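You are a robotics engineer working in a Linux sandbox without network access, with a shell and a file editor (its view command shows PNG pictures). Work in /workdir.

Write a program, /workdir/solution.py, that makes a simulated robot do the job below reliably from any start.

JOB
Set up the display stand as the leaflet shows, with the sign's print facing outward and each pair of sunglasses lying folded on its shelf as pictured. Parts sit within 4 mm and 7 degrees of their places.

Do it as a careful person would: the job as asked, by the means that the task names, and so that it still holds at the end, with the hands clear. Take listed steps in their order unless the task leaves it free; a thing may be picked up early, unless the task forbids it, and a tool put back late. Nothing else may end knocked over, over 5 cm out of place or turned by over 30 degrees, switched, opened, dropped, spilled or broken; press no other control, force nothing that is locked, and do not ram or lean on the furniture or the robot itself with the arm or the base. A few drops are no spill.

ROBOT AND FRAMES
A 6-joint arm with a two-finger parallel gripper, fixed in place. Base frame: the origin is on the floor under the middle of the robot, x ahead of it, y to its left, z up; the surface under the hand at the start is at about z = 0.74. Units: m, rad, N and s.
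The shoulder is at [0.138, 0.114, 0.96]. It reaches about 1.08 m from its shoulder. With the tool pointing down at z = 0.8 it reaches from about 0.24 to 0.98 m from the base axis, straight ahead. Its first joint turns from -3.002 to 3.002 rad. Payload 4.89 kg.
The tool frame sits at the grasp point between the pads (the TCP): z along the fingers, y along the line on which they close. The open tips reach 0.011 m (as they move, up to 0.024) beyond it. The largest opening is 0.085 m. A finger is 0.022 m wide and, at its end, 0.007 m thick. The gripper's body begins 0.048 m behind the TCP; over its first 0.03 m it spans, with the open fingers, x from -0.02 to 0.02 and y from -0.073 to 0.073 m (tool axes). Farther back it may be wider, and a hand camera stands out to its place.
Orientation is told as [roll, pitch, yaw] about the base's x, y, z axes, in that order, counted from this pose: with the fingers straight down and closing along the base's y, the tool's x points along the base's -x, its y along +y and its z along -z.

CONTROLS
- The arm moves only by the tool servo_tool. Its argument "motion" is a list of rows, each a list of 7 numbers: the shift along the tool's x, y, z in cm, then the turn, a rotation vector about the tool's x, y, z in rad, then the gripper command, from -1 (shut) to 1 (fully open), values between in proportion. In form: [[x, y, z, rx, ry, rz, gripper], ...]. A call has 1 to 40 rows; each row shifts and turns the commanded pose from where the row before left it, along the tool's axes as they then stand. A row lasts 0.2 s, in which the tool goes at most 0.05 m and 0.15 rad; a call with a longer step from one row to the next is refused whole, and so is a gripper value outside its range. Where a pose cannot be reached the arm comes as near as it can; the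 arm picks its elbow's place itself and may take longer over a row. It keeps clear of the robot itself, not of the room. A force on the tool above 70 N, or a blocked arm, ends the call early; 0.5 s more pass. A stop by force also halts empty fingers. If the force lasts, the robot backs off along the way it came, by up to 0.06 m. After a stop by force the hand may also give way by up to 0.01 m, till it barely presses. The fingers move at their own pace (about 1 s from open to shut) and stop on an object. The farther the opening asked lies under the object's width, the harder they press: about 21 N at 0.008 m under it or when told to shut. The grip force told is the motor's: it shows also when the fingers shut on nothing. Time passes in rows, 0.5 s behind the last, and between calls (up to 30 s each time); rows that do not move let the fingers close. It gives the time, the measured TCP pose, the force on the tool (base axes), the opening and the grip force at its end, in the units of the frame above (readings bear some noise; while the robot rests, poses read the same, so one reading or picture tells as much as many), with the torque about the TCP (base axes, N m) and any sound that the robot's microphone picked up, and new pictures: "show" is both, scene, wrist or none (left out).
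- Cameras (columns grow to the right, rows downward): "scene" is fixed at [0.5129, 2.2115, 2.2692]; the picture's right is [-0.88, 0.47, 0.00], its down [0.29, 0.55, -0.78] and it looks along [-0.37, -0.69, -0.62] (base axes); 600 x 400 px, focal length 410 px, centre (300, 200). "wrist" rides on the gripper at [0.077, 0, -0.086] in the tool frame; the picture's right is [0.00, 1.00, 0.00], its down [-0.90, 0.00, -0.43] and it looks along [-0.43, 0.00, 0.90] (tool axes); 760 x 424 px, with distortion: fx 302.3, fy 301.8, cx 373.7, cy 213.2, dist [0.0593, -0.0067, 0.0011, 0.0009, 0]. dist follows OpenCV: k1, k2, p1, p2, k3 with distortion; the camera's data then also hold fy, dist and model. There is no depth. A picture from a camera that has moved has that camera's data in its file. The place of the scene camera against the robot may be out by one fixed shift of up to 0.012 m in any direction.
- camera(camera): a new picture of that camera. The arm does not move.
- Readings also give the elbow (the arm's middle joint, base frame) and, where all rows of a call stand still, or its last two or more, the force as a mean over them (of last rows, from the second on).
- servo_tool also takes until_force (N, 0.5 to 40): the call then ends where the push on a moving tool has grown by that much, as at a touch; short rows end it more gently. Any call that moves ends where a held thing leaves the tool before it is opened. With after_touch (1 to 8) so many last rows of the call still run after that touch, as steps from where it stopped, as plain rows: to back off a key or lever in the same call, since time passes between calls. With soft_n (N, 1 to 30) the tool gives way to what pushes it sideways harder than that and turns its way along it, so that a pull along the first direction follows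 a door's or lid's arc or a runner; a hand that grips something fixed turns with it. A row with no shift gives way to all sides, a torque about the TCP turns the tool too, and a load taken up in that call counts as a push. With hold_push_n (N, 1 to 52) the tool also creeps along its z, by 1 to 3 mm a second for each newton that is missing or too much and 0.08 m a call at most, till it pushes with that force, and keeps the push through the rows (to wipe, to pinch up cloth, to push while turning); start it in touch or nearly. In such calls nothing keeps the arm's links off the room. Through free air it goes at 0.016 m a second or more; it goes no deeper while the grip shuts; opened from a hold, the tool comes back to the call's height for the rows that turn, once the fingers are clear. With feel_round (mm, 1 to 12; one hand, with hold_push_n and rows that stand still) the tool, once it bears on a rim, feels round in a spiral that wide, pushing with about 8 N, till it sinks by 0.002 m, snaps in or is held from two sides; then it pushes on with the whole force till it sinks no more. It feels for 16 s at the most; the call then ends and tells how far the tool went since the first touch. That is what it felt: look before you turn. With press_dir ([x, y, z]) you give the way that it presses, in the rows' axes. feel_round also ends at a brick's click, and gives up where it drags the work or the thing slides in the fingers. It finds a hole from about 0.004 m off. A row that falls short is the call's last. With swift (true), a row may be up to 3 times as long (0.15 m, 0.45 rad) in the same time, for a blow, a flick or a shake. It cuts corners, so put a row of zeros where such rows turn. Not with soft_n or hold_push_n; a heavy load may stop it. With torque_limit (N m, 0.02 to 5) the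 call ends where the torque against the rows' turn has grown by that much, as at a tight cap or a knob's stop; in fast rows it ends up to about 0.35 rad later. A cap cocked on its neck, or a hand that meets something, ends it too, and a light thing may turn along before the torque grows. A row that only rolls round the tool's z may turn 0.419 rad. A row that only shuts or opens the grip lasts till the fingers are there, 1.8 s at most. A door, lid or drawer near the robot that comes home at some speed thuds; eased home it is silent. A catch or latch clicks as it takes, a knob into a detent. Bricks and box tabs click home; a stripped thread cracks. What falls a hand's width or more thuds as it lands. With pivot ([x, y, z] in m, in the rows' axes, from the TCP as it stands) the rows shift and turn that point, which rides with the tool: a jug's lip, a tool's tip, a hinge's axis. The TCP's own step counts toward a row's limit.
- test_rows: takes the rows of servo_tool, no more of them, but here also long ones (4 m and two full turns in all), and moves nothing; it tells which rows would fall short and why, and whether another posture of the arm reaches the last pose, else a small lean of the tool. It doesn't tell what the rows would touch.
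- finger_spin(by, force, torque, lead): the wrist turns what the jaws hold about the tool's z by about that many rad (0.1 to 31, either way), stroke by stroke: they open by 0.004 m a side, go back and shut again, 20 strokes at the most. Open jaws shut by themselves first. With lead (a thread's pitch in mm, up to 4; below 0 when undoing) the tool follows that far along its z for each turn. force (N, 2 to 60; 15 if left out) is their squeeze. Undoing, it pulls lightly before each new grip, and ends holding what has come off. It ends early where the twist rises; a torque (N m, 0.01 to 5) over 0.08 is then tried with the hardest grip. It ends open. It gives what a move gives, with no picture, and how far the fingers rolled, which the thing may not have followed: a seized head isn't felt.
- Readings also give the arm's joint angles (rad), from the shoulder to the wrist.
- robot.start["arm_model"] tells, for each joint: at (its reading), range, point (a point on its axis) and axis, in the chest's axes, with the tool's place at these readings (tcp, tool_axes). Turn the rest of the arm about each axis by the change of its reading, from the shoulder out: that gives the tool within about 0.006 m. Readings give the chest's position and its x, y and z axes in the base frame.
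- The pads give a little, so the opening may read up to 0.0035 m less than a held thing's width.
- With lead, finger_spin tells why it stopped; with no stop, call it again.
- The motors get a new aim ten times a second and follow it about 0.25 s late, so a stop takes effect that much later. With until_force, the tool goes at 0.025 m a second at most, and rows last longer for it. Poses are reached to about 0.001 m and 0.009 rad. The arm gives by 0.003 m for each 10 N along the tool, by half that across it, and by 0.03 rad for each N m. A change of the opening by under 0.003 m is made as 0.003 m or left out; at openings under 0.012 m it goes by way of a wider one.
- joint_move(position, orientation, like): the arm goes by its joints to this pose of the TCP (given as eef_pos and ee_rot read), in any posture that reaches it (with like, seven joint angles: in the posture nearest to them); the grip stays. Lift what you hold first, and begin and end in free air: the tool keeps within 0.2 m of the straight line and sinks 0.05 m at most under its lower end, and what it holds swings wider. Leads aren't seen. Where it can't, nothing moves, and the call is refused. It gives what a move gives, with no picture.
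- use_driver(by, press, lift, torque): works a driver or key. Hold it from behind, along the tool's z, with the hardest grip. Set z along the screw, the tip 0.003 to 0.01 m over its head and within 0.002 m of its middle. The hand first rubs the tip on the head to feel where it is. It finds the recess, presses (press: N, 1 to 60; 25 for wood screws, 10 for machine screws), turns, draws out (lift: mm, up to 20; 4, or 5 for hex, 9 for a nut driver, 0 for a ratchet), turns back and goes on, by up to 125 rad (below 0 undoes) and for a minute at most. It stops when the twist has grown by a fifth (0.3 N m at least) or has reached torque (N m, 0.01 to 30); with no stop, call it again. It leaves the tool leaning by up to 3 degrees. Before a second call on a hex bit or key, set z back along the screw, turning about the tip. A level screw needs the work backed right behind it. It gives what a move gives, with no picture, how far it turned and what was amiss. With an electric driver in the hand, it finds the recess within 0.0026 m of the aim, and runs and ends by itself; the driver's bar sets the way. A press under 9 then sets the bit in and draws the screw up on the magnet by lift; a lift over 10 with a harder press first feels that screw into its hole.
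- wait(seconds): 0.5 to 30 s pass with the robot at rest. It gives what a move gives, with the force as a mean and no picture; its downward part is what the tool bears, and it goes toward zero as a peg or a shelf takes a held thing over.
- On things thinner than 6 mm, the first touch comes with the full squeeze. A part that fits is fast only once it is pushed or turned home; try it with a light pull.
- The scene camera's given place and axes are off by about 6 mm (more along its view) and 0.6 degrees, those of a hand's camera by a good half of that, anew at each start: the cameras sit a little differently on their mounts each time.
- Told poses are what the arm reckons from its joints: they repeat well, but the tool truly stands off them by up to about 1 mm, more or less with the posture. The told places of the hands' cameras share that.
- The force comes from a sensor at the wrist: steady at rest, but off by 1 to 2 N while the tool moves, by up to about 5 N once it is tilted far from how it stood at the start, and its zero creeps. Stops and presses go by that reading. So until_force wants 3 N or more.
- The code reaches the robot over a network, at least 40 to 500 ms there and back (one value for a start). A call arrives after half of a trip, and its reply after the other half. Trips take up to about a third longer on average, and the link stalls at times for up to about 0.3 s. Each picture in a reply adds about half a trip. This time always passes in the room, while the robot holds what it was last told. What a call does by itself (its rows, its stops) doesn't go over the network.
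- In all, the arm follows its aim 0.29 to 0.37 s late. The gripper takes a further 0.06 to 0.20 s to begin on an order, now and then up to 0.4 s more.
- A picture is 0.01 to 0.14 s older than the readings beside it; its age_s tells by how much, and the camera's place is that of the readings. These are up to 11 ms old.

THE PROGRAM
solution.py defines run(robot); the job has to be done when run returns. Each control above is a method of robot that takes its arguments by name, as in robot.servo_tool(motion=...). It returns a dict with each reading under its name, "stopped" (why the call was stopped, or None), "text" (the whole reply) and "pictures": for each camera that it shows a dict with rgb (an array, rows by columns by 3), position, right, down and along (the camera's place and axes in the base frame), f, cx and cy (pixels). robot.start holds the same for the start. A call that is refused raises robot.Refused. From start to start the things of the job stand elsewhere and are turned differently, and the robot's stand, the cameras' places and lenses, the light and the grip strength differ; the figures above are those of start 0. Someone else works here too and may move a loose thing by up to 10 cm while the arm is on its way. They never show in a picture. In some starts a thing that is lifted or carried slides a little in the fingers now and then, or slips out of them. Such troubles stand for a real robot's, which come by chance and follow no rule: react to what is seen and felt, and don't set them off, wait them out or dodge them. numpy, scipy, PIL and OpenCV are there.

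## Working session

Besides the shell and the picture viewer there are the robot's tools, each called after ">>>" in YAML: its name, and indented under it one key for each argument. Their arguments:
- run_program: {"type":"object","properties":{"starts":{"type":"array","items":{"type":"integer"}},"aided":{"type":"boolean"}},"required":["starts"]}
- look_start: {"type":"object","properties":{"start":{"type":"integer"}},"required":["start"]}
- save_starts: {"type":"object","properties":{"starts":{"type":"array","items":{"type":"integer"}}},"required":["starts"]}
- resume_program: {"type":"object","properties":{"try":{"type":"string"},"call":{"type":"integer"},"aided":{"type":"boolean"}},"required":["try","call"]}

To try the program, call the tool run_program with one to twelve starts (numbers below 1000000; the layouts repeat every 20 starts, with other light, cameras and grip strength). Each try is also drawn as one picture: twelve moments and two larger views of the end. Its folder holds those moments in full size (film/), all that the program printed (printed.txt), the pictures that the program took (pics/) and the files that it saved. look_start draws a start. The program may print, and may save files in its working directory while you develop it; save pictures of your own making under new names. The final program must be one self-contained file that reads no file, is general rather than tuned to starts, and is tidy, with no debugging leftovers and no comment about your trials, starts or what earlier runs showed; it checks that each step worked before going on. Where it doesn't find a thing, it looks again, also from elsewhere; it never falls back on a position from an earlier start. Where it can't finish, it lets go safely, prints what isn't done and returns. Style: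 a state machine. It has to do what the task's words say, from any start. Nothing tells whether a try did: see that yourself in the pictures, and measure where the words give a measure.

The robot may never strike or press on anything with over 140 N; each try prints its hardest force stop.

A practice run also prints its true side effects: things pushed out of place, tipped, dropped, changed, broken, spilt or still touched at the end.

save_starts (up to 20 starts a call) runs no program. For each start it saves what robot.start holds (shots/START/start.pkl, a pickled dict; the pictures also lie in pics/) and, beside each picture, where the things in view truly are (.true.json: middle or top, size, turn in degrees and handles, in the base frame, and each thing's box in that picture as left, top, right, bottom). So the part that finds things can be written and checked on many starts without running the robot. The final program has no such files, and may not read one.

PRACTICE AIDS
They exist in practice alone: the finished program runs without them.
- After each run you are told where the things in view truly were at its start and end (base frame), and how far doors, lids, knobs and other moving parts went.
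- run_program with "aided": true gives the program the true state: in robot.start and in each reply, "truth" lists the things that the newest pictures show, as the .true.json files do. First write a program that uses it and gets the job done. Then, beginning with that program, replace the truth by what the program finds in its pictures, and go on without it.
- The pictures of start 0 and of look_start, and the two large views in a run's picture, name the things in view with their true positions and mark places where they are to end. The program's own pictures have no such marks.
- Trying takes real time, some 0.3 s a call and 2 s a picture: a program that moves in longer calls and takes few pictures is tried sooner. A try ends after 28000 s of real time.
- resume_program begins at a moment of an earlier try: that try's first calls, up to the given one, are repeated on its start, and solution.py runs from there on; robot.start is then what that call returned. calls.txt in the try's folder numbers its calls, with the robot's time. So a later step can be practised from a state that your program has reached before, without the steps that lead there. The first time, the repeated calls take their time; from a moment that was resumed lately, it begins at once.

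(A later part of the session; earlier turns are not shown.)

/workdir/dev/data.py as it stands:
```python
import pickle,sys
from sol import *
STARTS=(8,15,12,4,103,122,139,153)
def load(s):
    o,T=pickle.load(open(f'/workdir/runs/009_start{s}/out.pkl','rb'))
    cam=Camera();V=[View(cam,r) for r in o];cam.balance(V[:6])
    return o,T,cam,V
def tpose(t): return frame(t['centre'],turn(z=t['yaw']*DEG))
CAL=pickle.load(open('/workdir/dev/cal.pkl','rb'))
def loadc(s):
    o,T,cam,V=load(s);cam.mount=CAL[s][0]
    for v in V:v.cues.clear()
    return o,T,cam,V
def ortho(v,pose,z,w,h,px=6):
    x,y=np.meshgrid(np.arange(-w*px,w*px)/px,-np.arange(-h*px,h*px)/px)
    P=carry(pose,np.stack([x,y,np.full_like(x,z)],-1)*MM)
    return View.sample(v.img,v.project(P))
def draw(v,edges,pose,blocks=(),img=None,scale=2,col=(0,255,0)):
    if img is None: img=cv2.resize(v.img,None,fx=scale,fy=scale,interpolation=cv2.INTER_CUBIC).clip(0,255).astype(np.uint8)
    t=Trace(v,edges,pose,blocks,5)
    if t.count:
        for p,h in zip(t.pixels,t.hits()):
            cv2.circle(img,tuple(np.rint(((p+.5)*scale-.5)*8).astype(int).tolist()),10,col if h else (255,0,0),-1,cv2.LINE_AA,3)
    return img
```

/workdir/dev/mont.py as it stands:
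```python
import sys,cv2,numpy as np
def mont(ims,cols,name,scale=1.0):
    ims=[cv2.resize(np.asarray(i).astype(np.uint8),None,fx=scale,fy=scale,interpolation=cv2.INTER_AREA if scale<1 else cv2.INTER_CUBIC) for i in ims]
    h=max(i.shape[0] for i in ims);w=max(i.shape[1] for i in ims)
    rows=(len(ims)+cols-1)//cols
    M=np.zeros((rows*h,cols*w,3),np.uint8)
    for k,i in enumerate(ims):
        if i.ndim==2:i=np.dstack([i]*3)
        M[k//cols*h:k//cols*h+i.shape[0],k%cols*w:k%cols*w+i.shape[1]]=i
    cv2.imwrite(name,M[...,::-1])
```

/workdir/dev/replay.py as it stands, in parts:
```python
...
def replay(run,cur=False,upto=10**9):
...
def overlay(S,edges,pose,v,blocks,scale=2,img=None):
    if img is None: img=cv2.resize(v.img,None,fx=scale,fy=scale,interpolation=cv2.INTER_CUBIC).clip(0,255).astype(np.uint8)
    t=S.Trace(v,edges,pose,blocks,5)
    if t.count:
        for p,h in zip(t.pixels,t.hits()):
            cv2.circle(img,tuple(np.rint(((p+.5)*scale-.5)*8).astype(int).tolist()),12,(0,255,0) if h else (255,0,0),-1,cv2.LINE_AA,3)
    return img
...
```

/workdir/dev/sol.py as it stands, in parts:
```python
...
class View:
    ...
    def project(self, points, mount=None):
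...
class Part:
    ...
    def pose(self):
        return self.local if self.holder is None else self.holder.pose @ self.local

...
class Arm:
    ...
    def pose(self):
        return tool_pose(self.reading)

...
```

```bash
cd /workdir && cat src/a_geometry.py src/d_arm.py
```

```text
"""Sets up the sunglasses display stand as its leaflet shows."""
from collections import Counter
from itertools import product

import cv2
import numpy as np
from scipy.optimize import least_squares
from scipy.spatial import ConvexHull
from scipy.spatial.transform import Rotation

MM = 0.001
DEG = np.pi / 180
AHEAD, LEFT, UP = np.eye(3)


# ---------------------------------------------------------------- geometry

def turn(x=0.0, y=0.0, z=0.0):
    """Rotation matrix of a rotation vector."""
    return Rotation.from_rotvec([x, y, z]).as_matrix()


def rotvec(rot):
    return Rotation.from_matrix(rot).as_rotvec()


def frame(pos=(0, 0, 0), rot=None):
    pose = np.eye(4)
    pose[:3, 3] = pos
    if rot is not None:
        pose[:3, :3] = rot
    return pose


def inverse(pose):
    return frame(-pose[:3, :3].T @ pose[:3, 3], pose[:3, :3].T)


def carry(pose, points):
    """Points of a frame, seen from outside it."""
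    return np.asarray(points, float) @ pose[:3, :3].T + pose[:3, 3]


def shifted(pose, by):
    return frame(pose[:3, 3] + by, pose[:3, :3])


def swung(pose, point, spin):
    """A pose turned about a point by a rotation vector."""
    return frame(point, turn(*spin)) @ frame(-point) @ pose


def wrap(angle):
    return (angle + np.pi) % (2 * np.pi) - np.pi


def unit(vectors):
    return vectors / np.maximum(np.linalg.norm(vectors, axis=-1, keepdims=True), 1e-12)


def heading(vector):
    return np.arctan2(vector[1], vector[0])


def slant(pose):
    """The angle by which a frame's z leans from the vertical."""
    return np.arccos(np.clip(pose[2, 2], -1, 1))


def gap(a, b):
    """Distance and angle between two poses."""
    return np.linalg.norm(a[:3, 3] - b[:3, 3]), np.linalg.norm(rotvec(a[:3, :3].T @ b[:3, :3]))


def ramp(values, low, high):
    return np.clip((values - low) / (high - low), 0, 1)


class Box:
    """A block between two corners, given in the axes of a pose."""

    def __init__(self, low, high, pose=None):
        self.low, self.high = np.minimum(low, high).astype(float), np.maximum(low, high).astype(float)
        self.pose = np.eye(4) if pose is None else pose

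    def at(self, pose):
        return Box(self.low, self.high, pose @ self.pose)

    def grown(self, by):
        return Box(self.low - by, self.high + by, self.pose)

    def corners(self):
        picks = np.array([[i & 1, i >> 1 & 1, i >> 2] for i in range(8)])
        return carry(self.pose, self.low + picks * (self.high - self.low))

    def column(self):
        """The upright block that holds this one and all that lies under it."""
        longest = np.argmax((self.high - self.low) * np.linalg.norm(self.pose[:2, :3], axis=0))
        level = frame(rot=turn(z=heading(self.pose[:, longest])))
        corners = carry(inverse(level), self.corners())
        return Box(corners.min(0) * [1, 1, 0], corners.max(0), level)

    def skin(self, step):
        """Points on the faces."""
        counts = np.ceil((self.high - self.low) / step).astype(int) + 1
        index = np.indices(counts).reshape(3, -1).T
        index = index[((index == 0) | (index == counts - 1)).any(1)]
        return carry(self.pose, self.low + index / (counts - 1) * (self.high - self.low))

    def distance(self, points):
        """Distance of points from the block, below zero inside it."""
        local = carry(inverse(self.pose), points)
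        out = np.maximum(self.low - local, local - self.high)
        return np.linalg.norm(np.maximum(out, 0), axis=-1) + np.minimum(out.max(-1), 0)

    def hides(self, eye, points):
        """Whether the block stands between the eye and each point."""
        back = inverse(self.pose)
        start = carry(back, eye)
        way = carry(back, points) - start
        way[np.abs(way) < 1e-9] = 1e-9
        a, b = (self.low - start) / way, (self.high - start) / way
        enter, leave = np.minimum(a, b).max(-1), np.maximum(a, b).min(-1)
        return (enter < leave) & (enter < 1) & (leave > 0)


def block(x, y, z):
    """A box from its three spans in millimetres."""
    low, high = np.array([x, y, z], float).T * MM
    return Box(low, high)


# ---------------------------------------------------------------- the hand

MAX_OPENING = 0.085
FINGERS_DOWN = np.diag([-1.0, 1.0, -1.0])
CAMERA_MOUNT = frame([0.0768, 0, -0.086], turn(y=-25.43 * DEG) @ turn(z=np.pi / 2))


def tool_pose(reply):
    return frame(reply["eef_pos"], Rotation.from_euler("xyz", reply["ee_rot"]).as_matrix() @ FINGERS_DOWN)


def tip_reach(opening):
    """How far the fingertips stand beyond the tool's frame; the fingers swing on links."""
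    return np.sqrt(0.05715 ** 2 - (opening / 2 - 0.0054) ** 2) - 0.0325


def finger_boxes(opening):
    """Pads, finger backs and links, in the tool's frame."""
    tip, pad = tip_reach(opening) / MM, opening / 2 / MM
    boxes = []
    for side in (1, -1):
        boxes += [block((-11, 11), (side * pad, side * (pad + 8)), (tip - 38, tip)),
                  block((-8, 8), (side * pad, side * (pad + 15)), (tip - 38, tip - 7)),
                  block((-15, 15), (side * (pad + 1), side * (pad + 24)), (tip - 52, tip - 30)),
                  block((-20, 20), (side * max(pad - 8, 3), side * max(pad + 28, 48)), (-48, tip - 42))]
    return boxes


def knuckle_box(opening):
    half = 56 + 0.2 * opening / MM
    return block((-20, 20), (-half, half), (-70, -48))


BODY_BOXES = [block((-20, 20), (-73, 73), (-100, -70)), block((-42, 42), (-46, 46), (-150, -78)),
              block((40, 105), (-50, 50), (-135, -70)), block((-50, 50), (-50, 50), (-280, -150))]
# ---------------------------------------------------------------- the arm

SHOULDER = np.array([0.06, 0.0, 0.96])
PAN_LIMIT = -1.84
WRIST_RANGE = 2.95
FULL_STRETCH = 0.8
BODY_RADIUS = 0.15


def wrist(pose):
    """The first joint's angle at a tool pose, and the middles of the wrist's joints, from the forearm on."""
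    last = carry(pose, -UP * 0.242)
    pan = heading(last - SHOULDER) - np.arcsin(min(1.0, 0.134 / np.hypot(*(last - SHOULDER)[:2])))
    side = np.array([-np.sin(pan), np.cos(pan), 0])
    middle = last - 0.1 * unit(np.cross(pose[:3, 2], side))
    return pan, np.array([middle - 0.134 * side, middle, last])


def posture(pose):
    """The first and the last joint's angle at a tool pose, and how far upper arm and forearm stretch for it."""
    pan, (first, middle, last) = wrist(pose)
    link = last - middle
    return pan, np.arctan2(pose[:3, 1] @ link, -pose[:3, 0] @ link), np.linalg.norm(first - SHOULDER)


def tool_angles(pose):
    """Roll, pitch and yaw of a tool pose, the yaw counted on the side that the wrist can reach."""
    angles = Rotation.from_matrix(pose[:3, :3] @ FINGERS_DOWN).as_euler("xyz")
    pan, twist, _ = posture(pose)
    angles[2] = pan - twist + wrap(angles[2] - pan + twist)
    return angles


def between(start, end, shares):
    """Tool poses at these shares of the straight way from one pose to another."""
    first, last = tool_angles(start), tool_angles(end)
    return [frame(start[:3, 3] + (end - start)[:3, 3] * share,
                  Rotation.from_euler("xyz", first + (last - first) * share).as_matrix() @ FINGERS_DOWN)
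            for share in shares]


def viewpoint(target, distance, yaw, tilt):
    """The tool pose from which the camera looks at a point, tilted so far from straight down."""
    rot = turn(z=yaw) @ turn(y=25.4 * DEG - tilt) @ FINGERS_DOWN
    return frame(target - rot @ carry(CAMERA_MOUNT, UP * distance), rot)


class Arm:
    """Moves the tool. Rows add up on the commanded pose, which the rounded readings only scatter about."""

    def __init__(self, robot):
        self.robot, self.reading = robot, robot.start
        self.camera = Camera()
        self.command = 1.0
        self.aim, self.samples = self.pose, 1
        self.keep_within([], [np.zeros(2)], 2.0)

    @property
    def pose(self):
        return tool_pose(self.reading)

    @property
    def opening(self):
        return min(self.reading["grip_width"], MAX_OPENING)

    @property
    def weight(self):
        return -self.reading["ft_force"][2]

    def keep_within(self, places, middles, radius):
        """Takes it that walls may stand anywhere outside these places and the circles round these middles."""
        angles = np.arange(0, 360, 15) * DEG
        circle = radius * np.stack([np.cos(angles), np.sin(angles)], 1)
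        self.walls = ConvexHull(np.concatenate([*places, *(middle + circle for middle in middles)])).equations

    def confined(self, pose):
        """The pose, drawn away from the robot's body, from the walls and from full stretch as far as needed."""
        for _ in range(6):
            pan, _, stretch = posture(pose)
            points = np.concatenate([wrist(pose)[1], carry(pose, [[0, 0, 0], [0.04, 0, -0.1]])])
            depths = (points[:, :2] @ self.walls[:, :2].T + self.walls[:, 2]).max(0) + 0.1
            if pan > PAN_LIMIT and stretch < FULL_STRETCH and depths.max() < 0:
                break
            pose = shifted(pose, -max(0.0, depths.max()) * np.array([*self.walls[depths.argmax(), :2], 0]))
            pose = shifted(pose, -max(0.0, stretch - FULL_STRETCH) * unit(pose[:3, 3] * [1, 1, 0]))
            pose = swung(pose, SHOULDER, UP * max(0.0, PAN_LIMIT - pan))
        return pose

    def send(self, rows, **options):
        """Runs rows of shifts (m) and turns; tells whether they ran to their end."""
        for first in range(0, len(rows), 40):
            some = np.array(rows[first:first + 40], float)
            motion = [[*(row[:3] * 100).tolist(), *row[3:].tolist(), self.command] for row in some]
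            self.reading = self.robot.servo_tool(motion=motion, **options)
            for row in some:
                self.aim = self.aim @ frame(row[:3], turn(*row[3:]))
            done = not self.reading["stopped"] and "out of reach" not in self.reading["text"]
            distance, angle = gap(self.aim, self.pose)
            if not done or distance > 3 * MM or angle > 1.2 * DEG:
                self.aim, self.samples = self.pose, 1
            elif some.any():
                self.samples = min(self.samples + 1, 4)
                off = inverse(self.aim) @ self.pose
                self.aim = self.aim @ frame(off[:3, 3] / self.samples, turn(*rotvec(off[:3, :3]) / self.samples))
            if not done:
                return False
        return True

    def move(self, *poses, speed=0.2, **options):
        """Goes through the poses in straight lines, easing in and out of each."""
        rows, here = [], self.aim
        for pose in poses:
            eighths = between(here, pose, np.linspace(0, 1, 9))
            distance, angle = 8 * np.max([gap(a, b) for a, b in zip(eighths, eighths[1:])], 0)
            steps = max(distance / (0.2 * speed), angle / 0.14)
            pace = np.ones(max(1, int(np.ceil(steps))))
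            if steps > 1 and speed > 0.05:
                pace = np.concatenate([[0.3, 0.7], pace[1:], [0.7, 0.3]])
            for ahead in map(self.confined, between(here, pose, np.cumsum(pace) / pace.sum())):
                count = int(np.max(np.divide(gap(here, ahead), (0.046, 0.145)))) + 1
                for there in between(here, ahead, np.arange(1, count + 1) / count):
                    step = inverse(here) @ there
                    rows.append([*step[:3, 3], *rotvec(step[:3, :3])])
                    here = there
        return self.send(rows, **options)

    def rise(self, height, speed=0.1, **options):
        return self.move(shifted(self.aim, UP * height), speed=speed, **options)

    def set_opening(self, width):
        command = float(np.clip(2 * width / MAX_OPENING - 1, -1, 1))
        if command != self.command:
            self.command = command
            self.send([np.zeros(6)])

    def look(self, load):
        self.send([np.zeros(6)], show="wrist")
        return View(self.camera, self.reading, load)
```

```bash
cd /workdir && python3 dev/story.py 040_start41 | cut -c1-200 | head -120; cat dev/story.py dev/harness.py dev/cfg.py dev/drop.py
```

```text
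== 040_start41
 48 placed     short pos
 69 placed     medium po
 83 DROP at row 7 of 28 [0.789, -0.0973, 0.9349]
 93 found sh-medium q0.74 at [ 0.6469 -0.0214 0.756 ] yaw 45.4 E[-1.1 -0.9 -0.2] -1 t0 merit 0.48 slant 9
 93 found tall post q0.75 at [ 0.8622 -0.0288 0.7649] yaw 135.4 E[ 0.7 -2.1 0.3] -1 t111 merit 0.68 slant 111
 93 plan tall post 180 0.6
 98 near tall post q0.58 d[-0.5 0.4 0.5] r[-0.8 0.8 -0.4] E[-0.2 -1.7 0.3] -0 t111
108 found tall post q0.83 at [ 0.8614 -0.0287 0.7692] yaw 135.6 E[ 1.4 1.7 -1.6] -0 t111 merit 0.77 slant 112
108 plan tall post 180 0.4
113 near tall post q0.65 d[ 1.3 0.4 -4. ] r[-0. 0. 0.3] E[-0.3 -1.8 0.2] -0 t111
123 found tall post q0.84 at [ 0.862 -0.0287 0.7681] yaw 135.6 E[ 0.9 0.9 -0.9] -0 t111 merit 0.78 slant 111
123 plan tall post 180 0.4
128 near tall post q0.65 d[ 0.9 0.9 -2.7] r[-0.9 0.9 -0.3] E[ 0. -1.4 0.5] -0 t111
138 found tall post q0.84 at [ 0.8616 -0.0286 0.7683] yaw 135.5 E[ 1.3 1. -1.1] -1 t111 merit 0.78 slant 111
138 plan tall post 180 0.4
143 near tall post q0.64 d[ 0.5 0.3 -2.4] r[-0.2 0.2 0.2] E[ 0. -1.3 0.3] -0 t111
153 found tall post q0.81 at [ 0.8617 -0.0286 0.7681] yaw 135.6 E[ 1.3 0.8 -1. ] -0 t111 merit 0.76 slant 111
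153 plan tall post 180 0.4
158 near tall post q0.66 d[ 1. 0.9 -2.8] r[-0.6 0.6 -0.1] E[ 0. -1.6 0.3] -0 t111
160 between tall post q0.60 d[ 0.2 -0.1 -0.1] r[ 0.1 -0.1 -0. ] E[-0.1 -1.7 0.4] -0 t111
163 landing tall post (array([ 0.524, -0.443, 0.8 ]), 180, 1)
165 landed tall post ((-1.6), [-1.2, -2.0, 2.6])
177 found tall post q0.78 at [ 0.5241 -0.4427 0.7994] yaw 43.6 merit 0.61 slant 0
198 placed     tall post
219 placed     sign     
222 near sh-short q0.00 d[ 0. -0. 0.] r[7.2 4.7 0. ] E[-1.1 -0.9 -0. ] -0 t0
232 found sh-short q1.00 at [ 0.6468 -0.022 0.7525] yaw -134.2 E[ 1.5 0.6 -3.7] -0 t0 merit 0.70 slant 11
235 near sh-short q0.00 d[0. 0. 0.] r[0. 0. 0.] E[ 1.5 0.6 -3.7] -0 t0
245 found sh-short q0.86 at [ 0.645 -0.0199 0.7574] yaw 45.7 E[-1.3 1.7 1.2] -0 t0 merit 0.60 slant 6
248 near sh-short q0.00 d[0. 0. 0.] r[-4.2 -4.2 0. ] E[-1.3 1.5 1.4] -0 t0
258 found sh-short q1.00 at [ 0.6448 -0.02 0.7557] yaw 45.9 E[-1.5 1.5 -0.4] -0 t0 merit 0.70 slant 4
261 near sh-short q0.00 d[0. 0. 0.] r[-2.7 -3.5 0. ] E[-1.5 1.6 -0.3] -0 t0
271 found sh-short q0.96 at [ 0.645 -0.02 0.7561] yaw 45.9 E[-1.4 1.5 -0. ] -0 t0 merit 0.67 slant 5
274 near sh-short q0.00 d[0. 0. 0.] r[-2.7 -3.8 0. ] E[-1.4 1.5 0.1] -0 t0
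284 found sh-short q0.95 at [ 0.645 -0.02 0.756] yaw 45.8 E[-1.4 1.4 -0.1] -0 t0 merit 0.67 slant 4
287 near sh-short q0.00 d[0. 0. 0.] r[-2.4 -3.3 -0. ] E[-1.4 1.4 -0. ] -0 t0
297 found sh-short q0.93 at [ 0.645 -0.02 0.7562] yaw 45.8 E[-1.4 1.4 0.1] -0 t0 merit 0.65 slant 5
300 near sh-short q0.00 d[0. 0. 0.] r[-2.9 -3.7 0. ] E[-1.4 1.4 0.2] -0 t0
310 found sh-short q0.96 at [ 0.645 -0.0199 0.7559] yaw 45.7 E[-1.4 1.5 -0.2] -0 t0 merit 0.67 slant 5
313 near sh-short q0.00 d[ 0. -0. 0.] r[-2.9 -3.7 -0. ] E[-1.4 1.5 -0.1] -0 t0
323 found sh-short q1.00 at [ 0.7051 -0.0784 0.7563] yaw -134.7 E[ 1.6 -1.1 0.3] -1 t0 merit 0.69 slant 4
326 near sh-short q0.00 d[0. 0. 0.] r[-2.4 -3.2 -0. ] E[ 1.6 -1.1 0.3] -1 t0
350 found sh-short q0.87 at [0.9756 0.0642 0.7412] yaw 22.8 E[-0.3 0.3 -9.8] -0 t180 merit 0.53 slant 0
355 near sh-short q0.67 d[ 0.5 -0.4 11.8] r[158.4 68.5 0.7] E[-0.9 0.1 2. ] 0 t180
355 plan sh-short 180 6.1
365 landing sh-short (array([ 0.524, -0.443, 0.751]), 180, 1)
367 landed sh-short ((-5.3), [-1.4, 0.1, 1.5])
369 GAVE UP shelf for the short post {'approach': 11, 'seek': 10, 'survey': 1, 'put aside': 1}
383 DROP at row 10 of 22 [0.5914, -0.082, 0.8854]
393 found sh-medium q0.87 at [ 0.6064 -0.0605 0.7704] yaw 21.9 merit 0.79 slant 0
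411 placed     sh-medium
425 DROP at row 16 of 23 [0.5697, -0.2478, 0.92]
435 found sh-tall p q0.88 at [ 0.5902 -0.1722 0.7827] yaw -18.4 merit 0.79 slant 35
453 placed     sh-tall p
471 placed     teal sung
489 placed     pink sung
"""story.py RUNGLOB.. - the recovery steps of runs, in short"""
import sys,re,glob
for f in sorted(sum([glob.glob(f'/workdir/runs/{a}*/log.txt') for a in sys.argv[1:]],[])):
    print('==',f.split('/')[-2]);first=None
    for l in open(f):
        l=l.rstrip()
        if not l: continue
        n,tag=int(l.split()[0]),l[3:15].strip().split()[0]
        q=re.search(r' q([\d.]+)',l)
        if tag=='calibrated': first=n
        if first is None or n==first: continue
        if tag in('stand','touch','final','gripped','down','LOST','held','wide'):
            if not (q and float(q[1])<.6) and not (tag=='down' and float(re.search(r'\(np.float64\(([-\d.]+)',l)[1])>2.5): continue
        if tag in('near','between') and float(q[1])>.7: continue
        if tag=='plan' and 'None' in l and float(l.split()[-1])<3: continue
        if tag=='placed' and float(q[1])>.7: print(l[:24]); continue
        l=re.sub(r'np.float64|; the commanded pose is now the measured one| s\d\.\d\d','',l)
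        print(re.sub(r' +',' ',l)[:170])
import pickle
LOG = []
REC = []
def note(tag, part, fit=None, ref=None, extra='', old=None):
    line = '%3d %-10s %-8s' % (len(REC), tag, part.name.replace('shelf for the ', 'sh-')[:9])
    if fit is not None:
        line += ' q%.2f s%.2f' % (fit.quality, fit.shown)
        old = part.pose if old is None else old
        if tag in ('found', 'calibrated') or old is None:
            line += ' at %s yaw %.1f' % (np.round(fit.pose[:3, 3], 4), heading(fit.pose[:, 0]) / DEG)
        else:
            R = np.eye(3) if ref is None else ref[:3, :3]
            line += ' d%s r%s' % (np.round(R.T @ (fit.pose - old)[:3, 3] / MM, 1), np.round(R.T @ rotvec(fit.pose[:3, :3] @ old[:3, :3].T) / DEG, 1))
        line += truth_error(part, fit.pose)
    if isinstance(extra, str) and '\n' in extra:
        extra = ' | '.join(l for l in extra.split('\n') if l.split(':')[0] not in REC[-1][2] and 'joints allow' not in l)
    LOG.append(line + ' ' + str(extra))

def things():
    t = REC[-1][2].get('truth') if REC else None
    if isinstance(t, dict):
        t = t.get('things', t)
        if isinstance(t, dict):
            t = [x for v in t.values() for x in (v.get('things', []) if isinstance(v, dict) else v)]
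    return t or []

def truth_error(part, pose):
    key = 'shelf' if 'shelf' in part.name else part.name.split()[0]
    c = [t for t in things() if key in t['name'] and 'yaw' in t and ('tray' in t['name']) == ('tray' in part.name)]
    if not c:
        return ''
    t = min(c, key=lambda t: np.linalg.norm(np.array(t['centre']) - pose[:3, 3]))
    per = 360 / part.twins
    return ' E%s %.0f t%s' % (np.round(pose[:3, :3].T @ (pose[:3, 3] - t['centre']) / MM, 1),
                              (heading(pose[:, 0]) / DEG - t['yaw'] + per / 2) % per - per / 2, t['tilt'])

class Tap:
    def __init__(self, robot):
        self.robot, self.start, self.Refused = robot, robot.start, robot.Refused
    def __getattr__(self, name):
        def call(**kw):
            r = getattr(self.robot, name)(**kw)
            REC.append((name, kw, r))
            if r.get('stopped') and 'until_force' not in kw or 'out of reach' in r['text']:
                LOG.append('%3d !! %s %s' % (len(REC), r.get('stopped'), 'REACH' if 'out of reach' in r['text'] else ''))
            return r
        return call

_run = run
def run(robot):
    np.set_printoptions(suppress=True)
    try:
        _run(Tap(robot))
    finally:
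        open('log.txt', 'w').write('\n'.join(LOG) + '\n')
        pickle.dump((robot.start, REC), open('rec.pkl', 'wb'))
SEED = 3
CHANCE = dict(Post=0.35, Sign=0.4, Shelf=0.35, Glasses=0.4)
SHARE = (0.1, 0.95)
CAP = dict(seek=9, approach=12, survey=1)
# dev only: lets parts fall on the way to the stand, to practise the recovery
_Job, _call = Job, Tap.__getattr__
ARMED = []
def _getattr(self, name):
    call = _call(self, name)
    def dropping(**kw):
        if ARMED and name == 'servo_tool' and len(kw['motion']) > 5:
            share, width = ARMED.pop()
            k = max(1, int(share * (len(kw['motion']) - 2)))
            g = min(1.0, 2 * (width + 0.012) / MAX_OPENING - 1)
            rows = kw['motion'][:k] + [r[:6] + [g] for r in kw['motion'][k:k + 2]]
            call(motion=rows)
            call(motion=[[0] * 6 + [g]] * 2)
            r = dict(call(motion=[[0] * 6 + [-1]]))
            LOG.append('%3d DROP       at row %d of %d %s' % (len(REC), k, len(kw['motion']), r['eef_pos']))
            r['stopped'] = 'dropped'
            return r
        return call(**kw)
    return dropping
Tap.__getattr__ = _getattr

class Job(_Job):
    def __init__(self, robot):
        super().__init__(robot)
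        self.rng = np.random.default_rng(SEED + int(abs(robot.start['eef_pos'][0]) * 1e4))
        self.skipped = []
    def solids(self, *but):
        return super().solids(*but) + [b for p in self.skipped if p not in but for b in p.solids()]
    def bring(self):
        kind = type(self.part).__name__
        if self.may_try('drop', 1) and self.rng.random() < CHANCE.get(kind, 0):
            ARMED.append((self.rng.uniform(*SHARE), self.grip.width))
        return super().bring()
    def give_up(self):
        LOG.append('%3d GAVE UP    %s %s' % (len(REC), self.part and self.part.name, {k[0]: v for k, v in self.tries.items() if k[1] is self.part}))
        if self.held():
            self.set_down()
        if self.part is None:
            return None
        out = [p for p in self.parts if self.part in (p, p.support, p.support and p.support.support)]
        self.skipped += out
        for name in ('parts', 'posts', 'shelves', 'glasses'):
            setattr(self, name, [p for p in getattr(self, name) if p not in out])
        return self.choose
    def may_try(self, step, limit):
        return super().may_try(step, min(limit, CAP.get(step, 99)))
```

```bash
cd /workdir && sed -n 1,22p runs/040_start41/log.txt | cut -c1-170; grep -n -E '^ ?(2[12][0-9]|23[0-9]) ' runs/040_start41/log.txt | cut -c1-170; cat dev/rec.py; cat dev/replay.py
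```

```text
  3 base?      base     q1.00 s1.00 d[-1.1 -2.9 -2.9] r[ 0.1  0.4 -2.1] E[ 2.7  6.9 -3. ] -0 t0 
 27 calibrated base     q0.92 s0.00 at [ 0.5198 -0.2228  0.7529] yaw 126.0 E[ 0.9  0.9 -1.1] -0 t0 
 27 leaflet    leaflet  q0.92 s0.33 d[ 1.8 -2.5  1.6] r[0. 0. 1.] E[   0.2  -95.5 -131.4] 0 t0 
 27 found      yellow su q0.94 s1.00 at [ 0.3627 -0.5354  0.7625] yaw -144.9 E[-0.1 -0.7 -0.5] 0 t1 merit 0.71 slant 0
 27 found      teal sung q0.95 s1.00 at [ 0.3161 -0.4677  0.7637] yaw -145.1 E[-0.  -1.5 -1.3] -0 t0 merit 0.84 slant 0
 27 found      pink sung q0.94 s1.00 at [ 0.2683 -0.3994  0.7623] yaw -144.8 E[ 0.2 -0.9 -0.7] 0 t1 merit 0.84 slant 0
 27 found      sh-short  q0.87 s1.00 at [ 0.7054 -0.0782  0.756 ] yaw 45.7 E[-1.3  1.  -0. ] -0 t0 merit 0.83 slant 0
 27 found      sh-medium q0.88 s1.00 at [ 0.7657 -0.136   0.7557] yaw 45.8 E[-0.2  0.2 -0.3] -0 t0 merit 0.83 slant 0
 27 found      sh-tall p q0.85 s1.00 at [ 0.6457 -0.0205  0.7558] yaw 45.8 E[-1.3  0.6 -0.2] -0 t0 merit 0.82 slant 0
 27 found      sign     q0.89 s0.56 at [ 0.2163 -0.5372  0.7751] yaw 124.2 E[ 0.5 -0.6 -0.9] -1 t0 merit 0.77 slant 0
 27 found      sample tr q0.91 s1.00 at [ 0.2912 -0.4848  0.7403] yaw -145.2 E[-0.  -1.4 -8.7] -0 t0 
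 27 found      tall post q1.00 s0.65 at [ 0.8528 -0.0463  0.8049] yaw 52.4 E[-0.3 -0.  -0.1] 6 t0 merit 0.76 slant 0
 27 found      post tray q0.86 s0.90 at [ 0.7261 -0.0563  0.7405] yaw -134.2 E[  0.1  -1.1 -10.5] -0 t0 
 27 found      medium po q0.96 s0.58 at [0.7919 0.0113 0.7863] yaw -134.2 merit 0.96 slant 0
 27 found      short pos q0.96 s0.50 at [0.7328 0.0692 0.77  ] yaw -134.2 merit 0.96 slant 0
 27 plan       short pos None 0.2
 30 near       short pos q1.00 s0.50 d[ 0.1  0.3 -0.2] r[ 0.  0. -0.] E[ 0.4 -1.1 -0.2] -0 t0 
 32 near       short pos q0.96 s0.64 d[-0.  -0.4 -1.4] r[0. 0. 0.] E[ 0.7 -0.8 -1.6] -0 t0 
 34 between    short pos q0.95 s0.64 d[ 0.   0.  -0.3] r[0. 0. 0.] E[ 0.7 -0.9 -1.9] -0 t0 
 35 gripped    short pos (0.012, 43.9, [-1.1, -0.5, 1.6])
 38 held       short pos q1.00 s0.41 d[0.4 0.  0.2] r[-0.2  0.5 -0. ] E[ 0.9 -0.7 -2.4] 0 t0 
 40 held       short pos q1.00 s0.36 d[-0.7 -0.   0.5] r[ 0.1 -1.  -0.1] E[ 0.6  0.1 -2.7] -0 t1 
95:211 held       sign     q1.00 s0.67 d[ 0.1  0.  -0.6] r[ 0.3 -1.1  0.1] E[ 0.7  0.4 -1.3] 0 t0 
96:211 stand      base     q0.87 s0.43 d[0.1 0.3 0.2] r[0.  0.  0.2] E[ 0.5  0.8 -1.8] 0 t0 
97:213 touch      sign     q0.95 s0.67 d[-0. -0.  0.] r[ 0.   0.1 -0.1] E[ 0.6  0.2 -1.2] 0 t0 
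98:213 stand      base     q0.88 s0.41 d[0.3 0.4 0. ] r[ 0.   0.  -0.1] E[ 0.6  0.4 -1.7] -0 t0 
99:216 down       sign     (np.float64(0.3), [-1.5, -0.8, 1.7], True)
100:219 stand      base     q0.95 s0.46 d[-0.5 -0.2  0.2] r[0.  0.  0.2] E[ 0.7  0.9 -1.5] 0 t0 
101:219 placed     sign     q1.00 s0.60 d[ 0.1 -0.6 -1.1] r[-0.1  0.2  0.6] E[ 1.2  1.  -2.6] 1 t0 
102:219 plan       sh-short  None 0.3
103:222 near       sh-short  q0.00 s0.00 d[ 0. -0.  0.] r[7.2 4.7 0. ] E[-1.1 -0.9 -0. ] -0 t0 
104:232 found      sh-short  q1.00 s0.16 at [ 0.6468 -0.022   0.7525] yaw -134.2 E[ 1.5  0.6 -3.7] -0 t0 merit 0.70 slant 11
105:232 plan       sh-short  None 2.5
106:235 near       sh-short  q0.00 s0.00 d[0. 0. 0.] r[0. 0. 0.] E[ 1.5  0.6 -3.7] -0 t0 
import pickle,sys,glob
from data import *
from mont import mont
def loadrec(name):
    start,REC=pickle.load(open(f'/workdir/runs/{name}/rec.pkl','rb'))[:2]
    return start,{i+1:r for i,r in enumerate(REC)}
def pic(R,i): return R[i][2]['pictures']['wrist']['rgb']
if __name__=='__main__':
    start,R=loadrec(sys.argv[1])
    ids=[int(a) for a in sys.argv[4:]]
    ims=[]
    for i in ids:
        while 'wrist' not in (R[i][2].get('pictures') or {}): i-=1
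        im=pic(R,i).copy()
        if sys.argv[2]=='c': im=im[100:424,230:530].copy()
        cv2.putText(im,str(i),(5,20),0,.6,(255,0,0),2);ims.append(im)
    mont(ims,int(sys.argv[3]),'/workdir/dev/a.png',1.6 if sys.argv[2]=='c' else float(sys.argv[2]))
"""replay.py RUN [call:tag ...]  - replays the recorded replies through the run's own solution (or the current with CUR=1), draws fits"""
import sys,os,pickle,importlib.util,numpy as np,cv2
from mont import mont
class Fake:
    class Refused(Exception): pass
    def __init__(s,start,REC): s.start,s.REC,s.i=start,REC,0
    def __getattr__(s,name):
        def call(**kw):
            if s.i>=len(s.REC): raise StopIteration
            n,k,r=s.REC[s.i]
            if n!=name or ('show' in k)!=('show' in kw): print('DIVERGED at',s.i+1);raise StopIteration
            s.i+=1;return r
        return call
def replay(run,cur=False,upto=10**9):
    path='/workdir/solution.py' if cur else f'/workdir/runs/{run}/solution.py'
    sp=importlib.util.spec_from_file_location('S',path);S=importlib.util.module_from_spec(sp);sp.loader.exec_module(S)
    start,REC=pickle.load(open(f'/workdir/runs/{run}/rec.pkl','rb'))[:2]
    np.set_printoptions(suppress=True)
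    fits={};cap=[]
    fp,nt=S.fit_pose,S.note
    def fit_pose(edges,pose,views,leeway,blocks=(),own=(),**kw):
        f=fp(edges,pose,views,leeway,blocks,own,**kw);f.args=(edges,pose,list(views),leeway,list(blocks)+[b.at(f.pose) for b in own],kw);return f
    def note(tag,part,fit=None,*a,**kw):
        nt(tag,part,fit,*a,**kw)
        if fit is not None and hasattr(fit,'args'): cap.append((len(S.REC),tag.strip(),part,fit))
    S.fit_pose,S.note=fit_pose,note
    job=S.Job(S.Tap(Fake(start,REC[:upto])))
    try: job.run()
    except StopIteration: pass
    S.fit_pose=fp
    return S,job,cap
def overlay(S,edges,pose,v,blocks,scale=2,img=None):
    if img is None: img=cv2.resize(v.img,None,fx=scale,fy=scale,interpolation=cv2.INTER_CUBIC).clip(0,255).astype(np.uint8)
    t=S.Trace(v,edges,pose,blocks,5)
    if t.count:
        for p,h in zip(t.pixels,t.hits()):
            cv2.circle(img,tuple(np.rint(((p+.5)*scale-.5)*8).astype(int).tolist()),12,(0,255,0) if h else (255,0,0),-1,cv2.LINE_AA,3)
    return img
if __name__=='__main__':
    want=[a.split(':') for a in sys.argv[2:]]
    S,job,cap=replay(sys.argv[1],os.environ.get('CUR'),max([int(w[0]) for w in want]) if want else 10**9)
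    if not want: print('\n'.join(S.LOG))
    ims=[];sc=float(os.environ.get('SC',1.25))
    for n,tag in want:
        for c in cap:
            if c[0]==int(n) and c[1]==tag:
                e,p,views,l,b,kw=c[3].args
                im=overlay(S,e,c[3].pose,views[-1],b,sc)
                if os.environ.get("CROP"): x0,x1,y0,y1=(220,540,0,424) if os.environ["CROP"]=="1" else map(int,os.environ["CROP"].split(","));im=im[int(y0*sc):int(y1*sc),int(x0*sc):int(x1*sc)].copy()
                cv2.putText(im,f'{n} {tag} q{c[3].quality:.2f}',(5,20),0,.6,(255,0,0),2);ims.append(im)
    if ims: mont(ims,int(os.environ.get('COLS',2)),'/workdir/dev/a.png')
```

```bash
cd /workdir && python3 dev/rec.py 040_start41 0.9 2 222 226 228 235
```

```text
(no output)
```

View /workdir/dev/a.png

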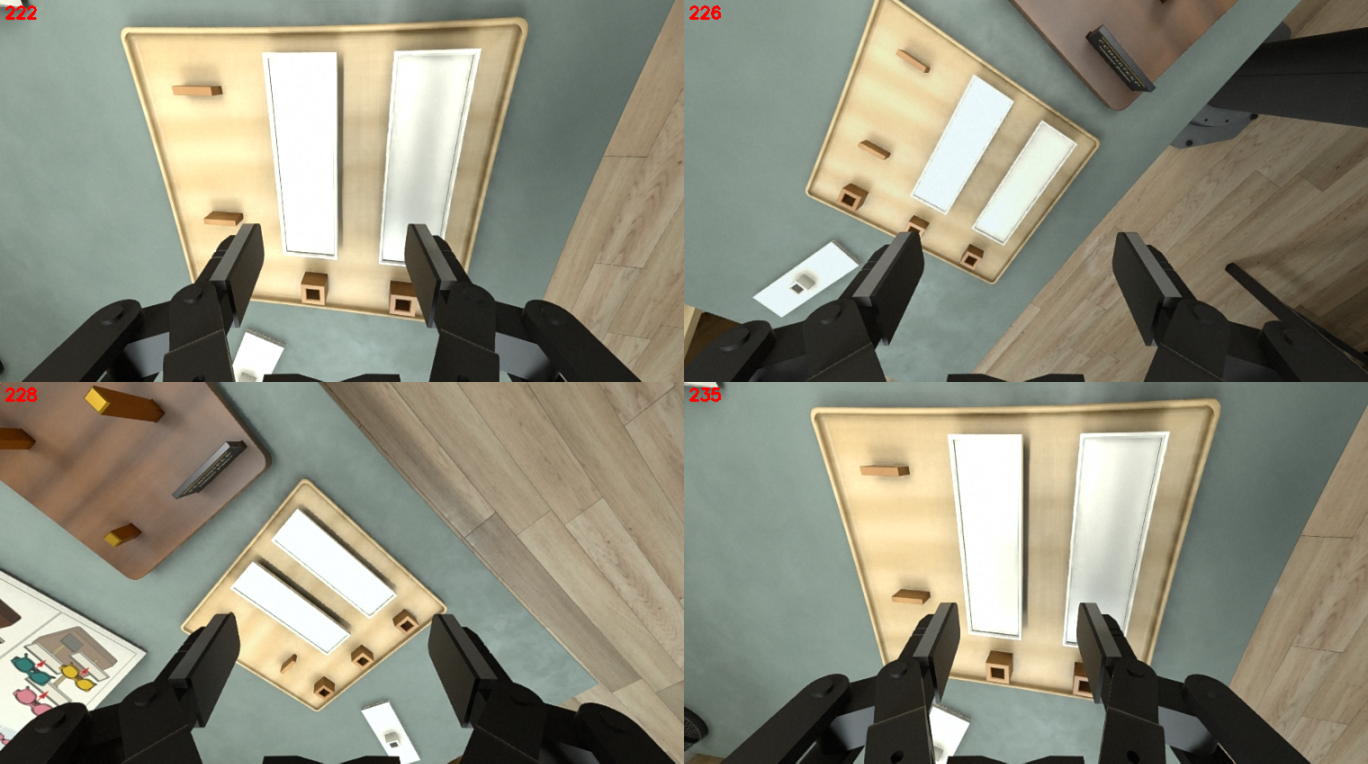

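```bash
cd /workdir; python3 dev/story.py 040_start40 040_start42 040_start43 | cut -c1-150 | grep -v placed | head -150
```

```text
== 040_start40
 83 DROP at row 15 of 31 [0.6126, -0.2462, 0.964]
 93 found sh-medium q0.96 at [ 0.7212 -0.1118 0.7573] yaw 48.1 E[1. 0.7 1.3] 0 t2 merit 0.87 slant 0
107 found tall post q0.88 at [ 0.7162 -0.1817 0.7504] yaw -49.8 E[-0.1 -0.6 -0.3] 0 t90 merit 0.70 slant 90
107 plan tall post 90 23.7
107 blocker sh-medium
114 between sh-medium q0.65 d[ 0.1 0.3 -3.2] r[-0. 0. -0.1] E[ 1.1 0.9 -1.2] 0 t2
118 landing sh-medium (array([0.855, 0.105, 0.751]), None, 1)
120 landed sh-medium ((-1.1), [0.7, 0.3, 1.5])
132 found sh-medium q0.89 at [0.8542 0.1051 0.7535] yaw 0.2 E[0.2 1. 2.5] 0 t0 merit 0.82 slant 0
132 plan tall post 180 4.6
137 near tall post q0.69 d[-1.3 -2.1 -2.3] r[ 0. -0. 0.] E[ 0.5 -3. 1.5] 0 t90
147 found tall post q1.00 at [ 0.5456 -0.2682 0.7734] yaw 52.8 E[-171.6 83.7 22.3] 13 t90 merit 0.51 slant 0
152 near tall post q0.00 d[0. 0. 0.] r[0. 0. 0.] E[-172.8 80.9 22.4] 12 t90
162 GAVE UP tall post {'approach': 4, 'drop': 1, 'bring': 1, 'seek': 3, 'survey': 2, 'clear': 1}
214 DROP at row 12 of 31 [0.6115, -0.1483, 0.886]
224 found sh-medium q0.92 at [ 0.624 -0.1329 0.7675] yaw -175.5 E[-0.2 -1.1 -0.4] -0 t20 merit 0.86 slant 21
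== 040_start42
 39 !! stopped in row 6: the held thing left the tool
 49 found short pos q0.94 at [0.7083 0.0915 0.7625] yaw -142.9 E[ 0.1 -0.2 -0.7] 12 t58 merit 0.81 slant 57
 49 plan short pos None 14.7
 56 between short pos q0.64 d[ 0. 0. -0.] r[-0. -0.1 0. ] E[ 0.6 -9. -0. ] 32 t66
 57 plan short pos None 60.2
 57 blocker sh-short
 67 landing sh-short (array([ 0.412, -0.677, 0.751]), None, 1)
 70 landed sh-short ((5.7), [0.4, -0.2, 0.7])
 82 found sh-short q0.95 at [ 0.412 -0.6762 0.7532] yaw 99.7 E[ 0.8 -0.2 2.2] -0 t0 merit 0.87 slant 0
 82 plan short pos None 36.1
 91 found short pos q0.88 at [0.7161 0.086 0.7525] yaw 150.9 E[-0.1 1.5 0. ] -37 t90 merit 0.64 slant 90
 91 plan short pos 0 1.1
 96 near short pos q0.53 d[-0. 1.6 2.7] r[ 0. -0. 0.3] E[0.7 4.4 3.3] -38 t90
106 found short pos q0.84 at [0.7161 0.0861 0.7523] yaw 150.7 E[-0. 1.3 0.1] -37 t90 merit 0.61 slant 90
106 plan short pos 0 1.1
111 near short pos q0.55 d[0.1 1.2 1.9] r[-0. 0. -0.1] E[0.5 3.2 3. ] -38 t90
121 found short pos q0.84 at [0.716 0.0859 0.753 ] yaw 150.9 E[-0. 2. -0.] -37 t90 merit 0.62 slant 90
121 plan short pos 0 1.0
126 near short pos q0.58 d[-0.5 -2.2 -2.7] r[ 0. -0. 0.6] E[-0.3 -0.3 -0.3] -38 t90
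136 found short pos q0.85 at [0.716 0.086 0.7526] yaw 150.9 E[-0. 1.6 0. ] -37 t90 merit 0.62 slant 90
136 plan short pos 0 1.1
141 near short pos q0.57 d[-0.5 -1.8 -2.2] r[ 0. -0. 0.9] E[-0.3 -0.6 -0.2] -38 t90
151 found short pos q0.88 at [0.7159 0.0861 0.752 ] yaw 150.6 E[0.1 1. 0. ] -37 t90 merit 0.64 slant 90
151 plan short pos 0 1.1
156 near short pos q0.58 d[0.1 1.9 3.2] r[ 0. -0. -0.] E[0.7 4.7 3.4] -39 t90
166 found short pos q0.85 at [0.7159 0.0861 0.7532] yaw 151.0 E[0.1 2.2 0.1] -37 t90 merit 0.62 slant 90
166 plan short pos 0 1.0
171 near short pos q0.58 d[-0.3 -2. -2.8] r[ 0. -0. 0.2] E[-0.2 -0.8 -0.5] -37 t90
181 found short pos q0.84 at [0.716 0.0861 0.7521] yaw 150.5 E[0.1 1.1 0.1] -38 t90 merit 0.61 slant 90
181 plan short pos 0 1.1
186 near short pos q0.65 d[-0.8 -2.3 -1.7] r[ 7.8 -4.4 2.1] E[-0.5 -0.4 -0.8] -36 t90
196 found short pos q0.84 at [0.716 0.086 0.7518] yaw 150.5 E[ 0. 0.8 -0. ] -38 t90 merit 0.62 slant 90
196 plan short pos 0 1.1
201 near short pos q0.66 d[-1. -1.9 -0.5] r[ 7.8 -4.3 2.4] E[-0.3 0.8 -0.7] -36 t90
201 GAVE UP short post {'approach': 12, 'drop': 1, 'bring': 1, 'seek': 10, 'clear': 2, 'hemmed in': 1}
215 DROP at row 1 of 16 [0.7698, 0.0482, 0.871]
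225 found medium po q0.70 at [0.7473 0.0306 0.7727] yaw 133.9 E[ 0.2 -0.4 0.6] -1 t94 merit 0.55 slant 84
225 plan medium po 180 1.6
230 near medium po q0.64 d[ 0.4 -0.9 -1.8] r[ 0.3 -0.3 0.5] E[-0.2 -2.4 0.1] 0 t94
232 between medium po q0.47 d[ 0.7 -0.6 -2.9] r[ 4.5 -4.2 2.8] E[-1.1 -5.2 -0.7] 3 t94
233 plan medium po 180 5.1
237 near medium po q0.66 d[0.9 0.8 0.5] r[-1.7 1.8 -0.7] E[-0.1 -2.1 2.7] -1 t94
239 between medium po q0.56 d[2.6 2.9 0.9] r[-1.8 1.9 -0.9] E[ 0.3 -1.1 6.8] -2 t94
240 plan medium po 90 6.9
246 between medium po q0.65 d[-0.1 0. 0.1] r[ 0. -0. 0.4] E[0.6 0.2 0.8] -1 t94
249 landing medium po (array([ 0.508, -0.357, 0.746]), 90, 1)
251 landed medium po ((3.6), [0.4, 0.0, -0.7])
263 found medium po q0.74 at [ 0.5059 -0.3574 0.7479] yaw 120.4 E[-0.3 1.9 -0.2] 0 t90 merit 0.50 slant 89
263 plan medium po 0 0.4
270 between medium po q0.64 d[-0.1 0.1 0.2] r[-0. 0. 0.1] E[-0.1 0.4 0.6] 0 t90
273 landing medium po (array([ 0.508, -0.357, 0.782]), 0, 1)
275 landed medium po ((0.4), [-2.3, -2.9, 2.5])
287 found medium po q0.82 at [ 0.508 -0.3577 0.7833] yaw 45.7 E[0.2 0.2 1.3] 6 t180 merit 0.64 slant 0
323 DROP at row 2 of 19 [0.7963, -0.0124, 0.9036]
333 found tall post q0.83 at [ 0.782 -0.0431 0.7717] yaw 142.3 merit 0.69 slant 90
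333 plan tall post 0 2.0
338 near tall post q0.63 d[-1.9 -1.8 -1.3] r[ 1.2 -0.9 0.6]
348 found tall post q0.85 at [ 0.7818 -0.0432 0.7722] yaw 142.7 merit 0.74 slant 86
348 plan tall post 0 2.0
353 near tall post q0.65 d[-1. -1.1 -2.2] r[-0.6 0.5 -0.4]
363 found tall post q0.84 at [ 0.7822 -0.043 0.771 ] yaw 142.4 merit 0.73 slant 90
363 plan tall post 0 2.4
370 between tall post q0.59 d[-0.2 -0.2 0.2] r[ 0.2 -0.2 -0.1]
371 plan tall post 0 2.1
377 between tall post q0.61 d[ 0.3 -0. 0.2] r[-0.3 0.2 0. ]
380 landing tall post (array([ 0.508, -0.357, 0.8 ]), 0, 1)
382 landed tall post ((0.7), [-2.1, -3.1, 1.8])
394 found tall post q0.82 at [ 0.506 -0.3565 0.7999] yaw 48.0 merit 0.65 slant 0
429 DROP at row 19 of 35 [0.4452, -0.3195, 0.8511]
439 found sign q0.90 at [ 0.4622 -0.3953 0.7713] yaw -40.0 E[ 0.3 -0.1 0.3] -0 t0 merit 0.72 slant 0
== 040_start43
 41 DROP at row 8 of 19 [0.4174, 0.3621, 0.8454]
 51 found short pos q0.81 at [0.4172 0.3662 0.7517] yaw 7.0 E[0.1 0.6 0.9] 0 t90 merit 0.63 slant 88
 51 plan short pos 0 24.8
 51 blocker sh-tall p
 61 landing sh-tall p (array([ 0.467, -0.444, 0.751]), None, 1)
 64 landed sh-tall p ((5.5), [0.2, -0.3, 0.6])
 76 found sh-tall p q0.95 at [ 0.467 -0.4447 0.7533] yaw 120.0 E[ 0.3 -0.1 2.3] 0 t0 merit 0.88 slant 0
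 76 plan short pos 0 15.7
 86 landing short pos (array([ 0.691, -0.3 , 0.765]), 0, 1)
 88 landed short pos ((1.1), [-0.7, 1.0, -0.3])
100 found short pos q0.79 at [ 0.6892 -0.302 0.7652] yaw -24.1 E[0.2 0.1 0.2] 6 t0 merit 0.64 slant 0
112 !! stopped in row 23: the held thing left the tool
122 found short pos q0.86 at [0.4302 0.1805 0.7764] yaw 60.4 E[-0.4 2.4 0.4] -2 t90 merit 0.64 slant 90
122 plan short pos 0 0.1
129 between short pos q0.68 d[-0. -0.2 0.2] r[0.2 0.3 0.1] E[-0.3 3.4 1.6] -3 t90
132 landing short pos (array([ 0.691, -0.3 , 0.765]), 0, 1)
133 !! stopped in row 6: the held thing left the tool
159 GAVE UP short post {'approach': 5, 'drop': 2, 'bring': 2, 'seek': 4, 'clear': 1, 'put aside': 2, 'survey': 2}
173 DROP at row 14 of 20 [0.4442, 0.1492, 0.8691]
183 found medium po q0.62 at [0.4368 0.1555 0.7825] yaw 178.2 E[-0.8 -1.3 0.9] 1 t75 merit 0.50 slant 105
183 plan medium po 0 0.1
186 near medium po q0.67 d[-0.2 -2. 0.4] r[-1.5 0. 1.4] E[-0.6 -1.4 -1.1] 3 t75
188 near medium po q0.46 d[-0.1 0.2 0.1] r[-0.8 0. -1.1] E[-0.5 -1.3 -1. ] 2 t75
198 found medium po q0.75 at [0.4366 0.1563 0.7833] yaw -2.3 E[ 0.5 -0.3 -1.5] 1 t75 merit 0.70 slant 74
198 plan medium po 180 0.1
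201 near medium po q0.62 d[ 0.9 -2.4 0.8] r[ 0.5 -0. 0.1] E[ 1.5 -0.2 1. ] 1 t75
203 near medium po q0.48 d[-1.1 2.8 3.7] r[ 3.2 -0.1 0.6] E[ 0.3 4. -0.9] 1 t75
227 GAVE UP medium post {'approach': 3, 'drop': 1, 'bring': 1, 'seek': 3, 'survey': 2}
283 DROP at row 19 of 31 [0.506, -0.0859, 0.921]
293 found sh-tall p q0.88 at [ 0.5191 -0.1328 0.7713] yaw -179.0 E[0.9 0.8 0.3] -0 t3 merit 0.81 slant 0
293 plan sh-tall p None 3.8
325 DROP at row 2 of 21 [0.3747, -0.0953, 0.8791]
349 found pink sung q0.75 at [ 0.3836 -0.1207 0.7655] yaw -74.9 E[-0.3 -0.5 -0.3] 0 t83 merit 0.48 slant 88
349 plan pink sung -88 6.0
352 near pink sung q0.69 d[ 0.4 0.1 -0. ] r[ 0.7 -2.9 0.1] E[-0.4 -0.5 0.1] 0 t83
354 near pink sung q0.59 d[0.2 0.1 0.1] r[-0.4 -1.3 -0. ] E[-0.4 -0.5 0.4] 0 t83
364 GAVE UP pink sunglasses {'approach': 2, 'drop': 1, 'bring': 1, 'seek': 2, 'survey': 2}
```

```bash
cd /workdir && cat > dev/lp.py <<'EOF'
"""lp.py RUN call:tag.. - zoomed overlays of captured fits (all views of the fit), around the part"""
import sys,os,numpy as np,cv2
from replay import replay,overlay
from mont import mont
want=[a.split(':') for a in sys.argv[2:]]
S,job,cap=replay(sys.argv[1],os.environ.get('CUR'),max(int(w[0]) for w in want))
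ims=[];R=int(os.environ.get('R',70));sc=float(os.environ.get('SC',3))
for n,tag in want:
    for c in cap:
        if c[0]==int(n) and c[1]==tag and (not os.environ.get('P') or os.environ['P'] in c[2].name):
            e,p,views,l,b,kw=c[3].args
            for v in views[-int(os.environ.get('N',2)):]:
                x,y=np.rint(v.project(c[3].pose[:3,3])).astype(int)
                raw=cv2.resize(v.img,None,fx=sc,fy=sc,interpolation=cv2.INTER_CUBIC).clip(0,255).astype(np.uint8)
                ye=cv2.resize(np.dstack([v.layers[...,3]*1.6]*3),None,fx=sc,fy=sc,interpolation=cv2.INTER_CUBIC).clip(0,255).astype(np.uint8)
                for im in (raw,overlay(S,e,c[3].pose,v,b,sc,ye)):
                    im=cv2.getRectSubPix(im,(int(2*R*sc),int(2*R*sc)),(x*sc,y*sc)).copy()
                    cv2.putText(im,f'{n} {tag} q{c[3].quality:.2f} l{c[3].latest:.2f}',(5,20),0,.6,(255,0,0),2);ims.append(im)
mont(ims,int(os.environ.get('COLS',4)),'/workdir/dev/a.png')
EOF
R=60 python3 dev/lp.py 040_start42 96:near 230:near
```

```text
(no output)
```

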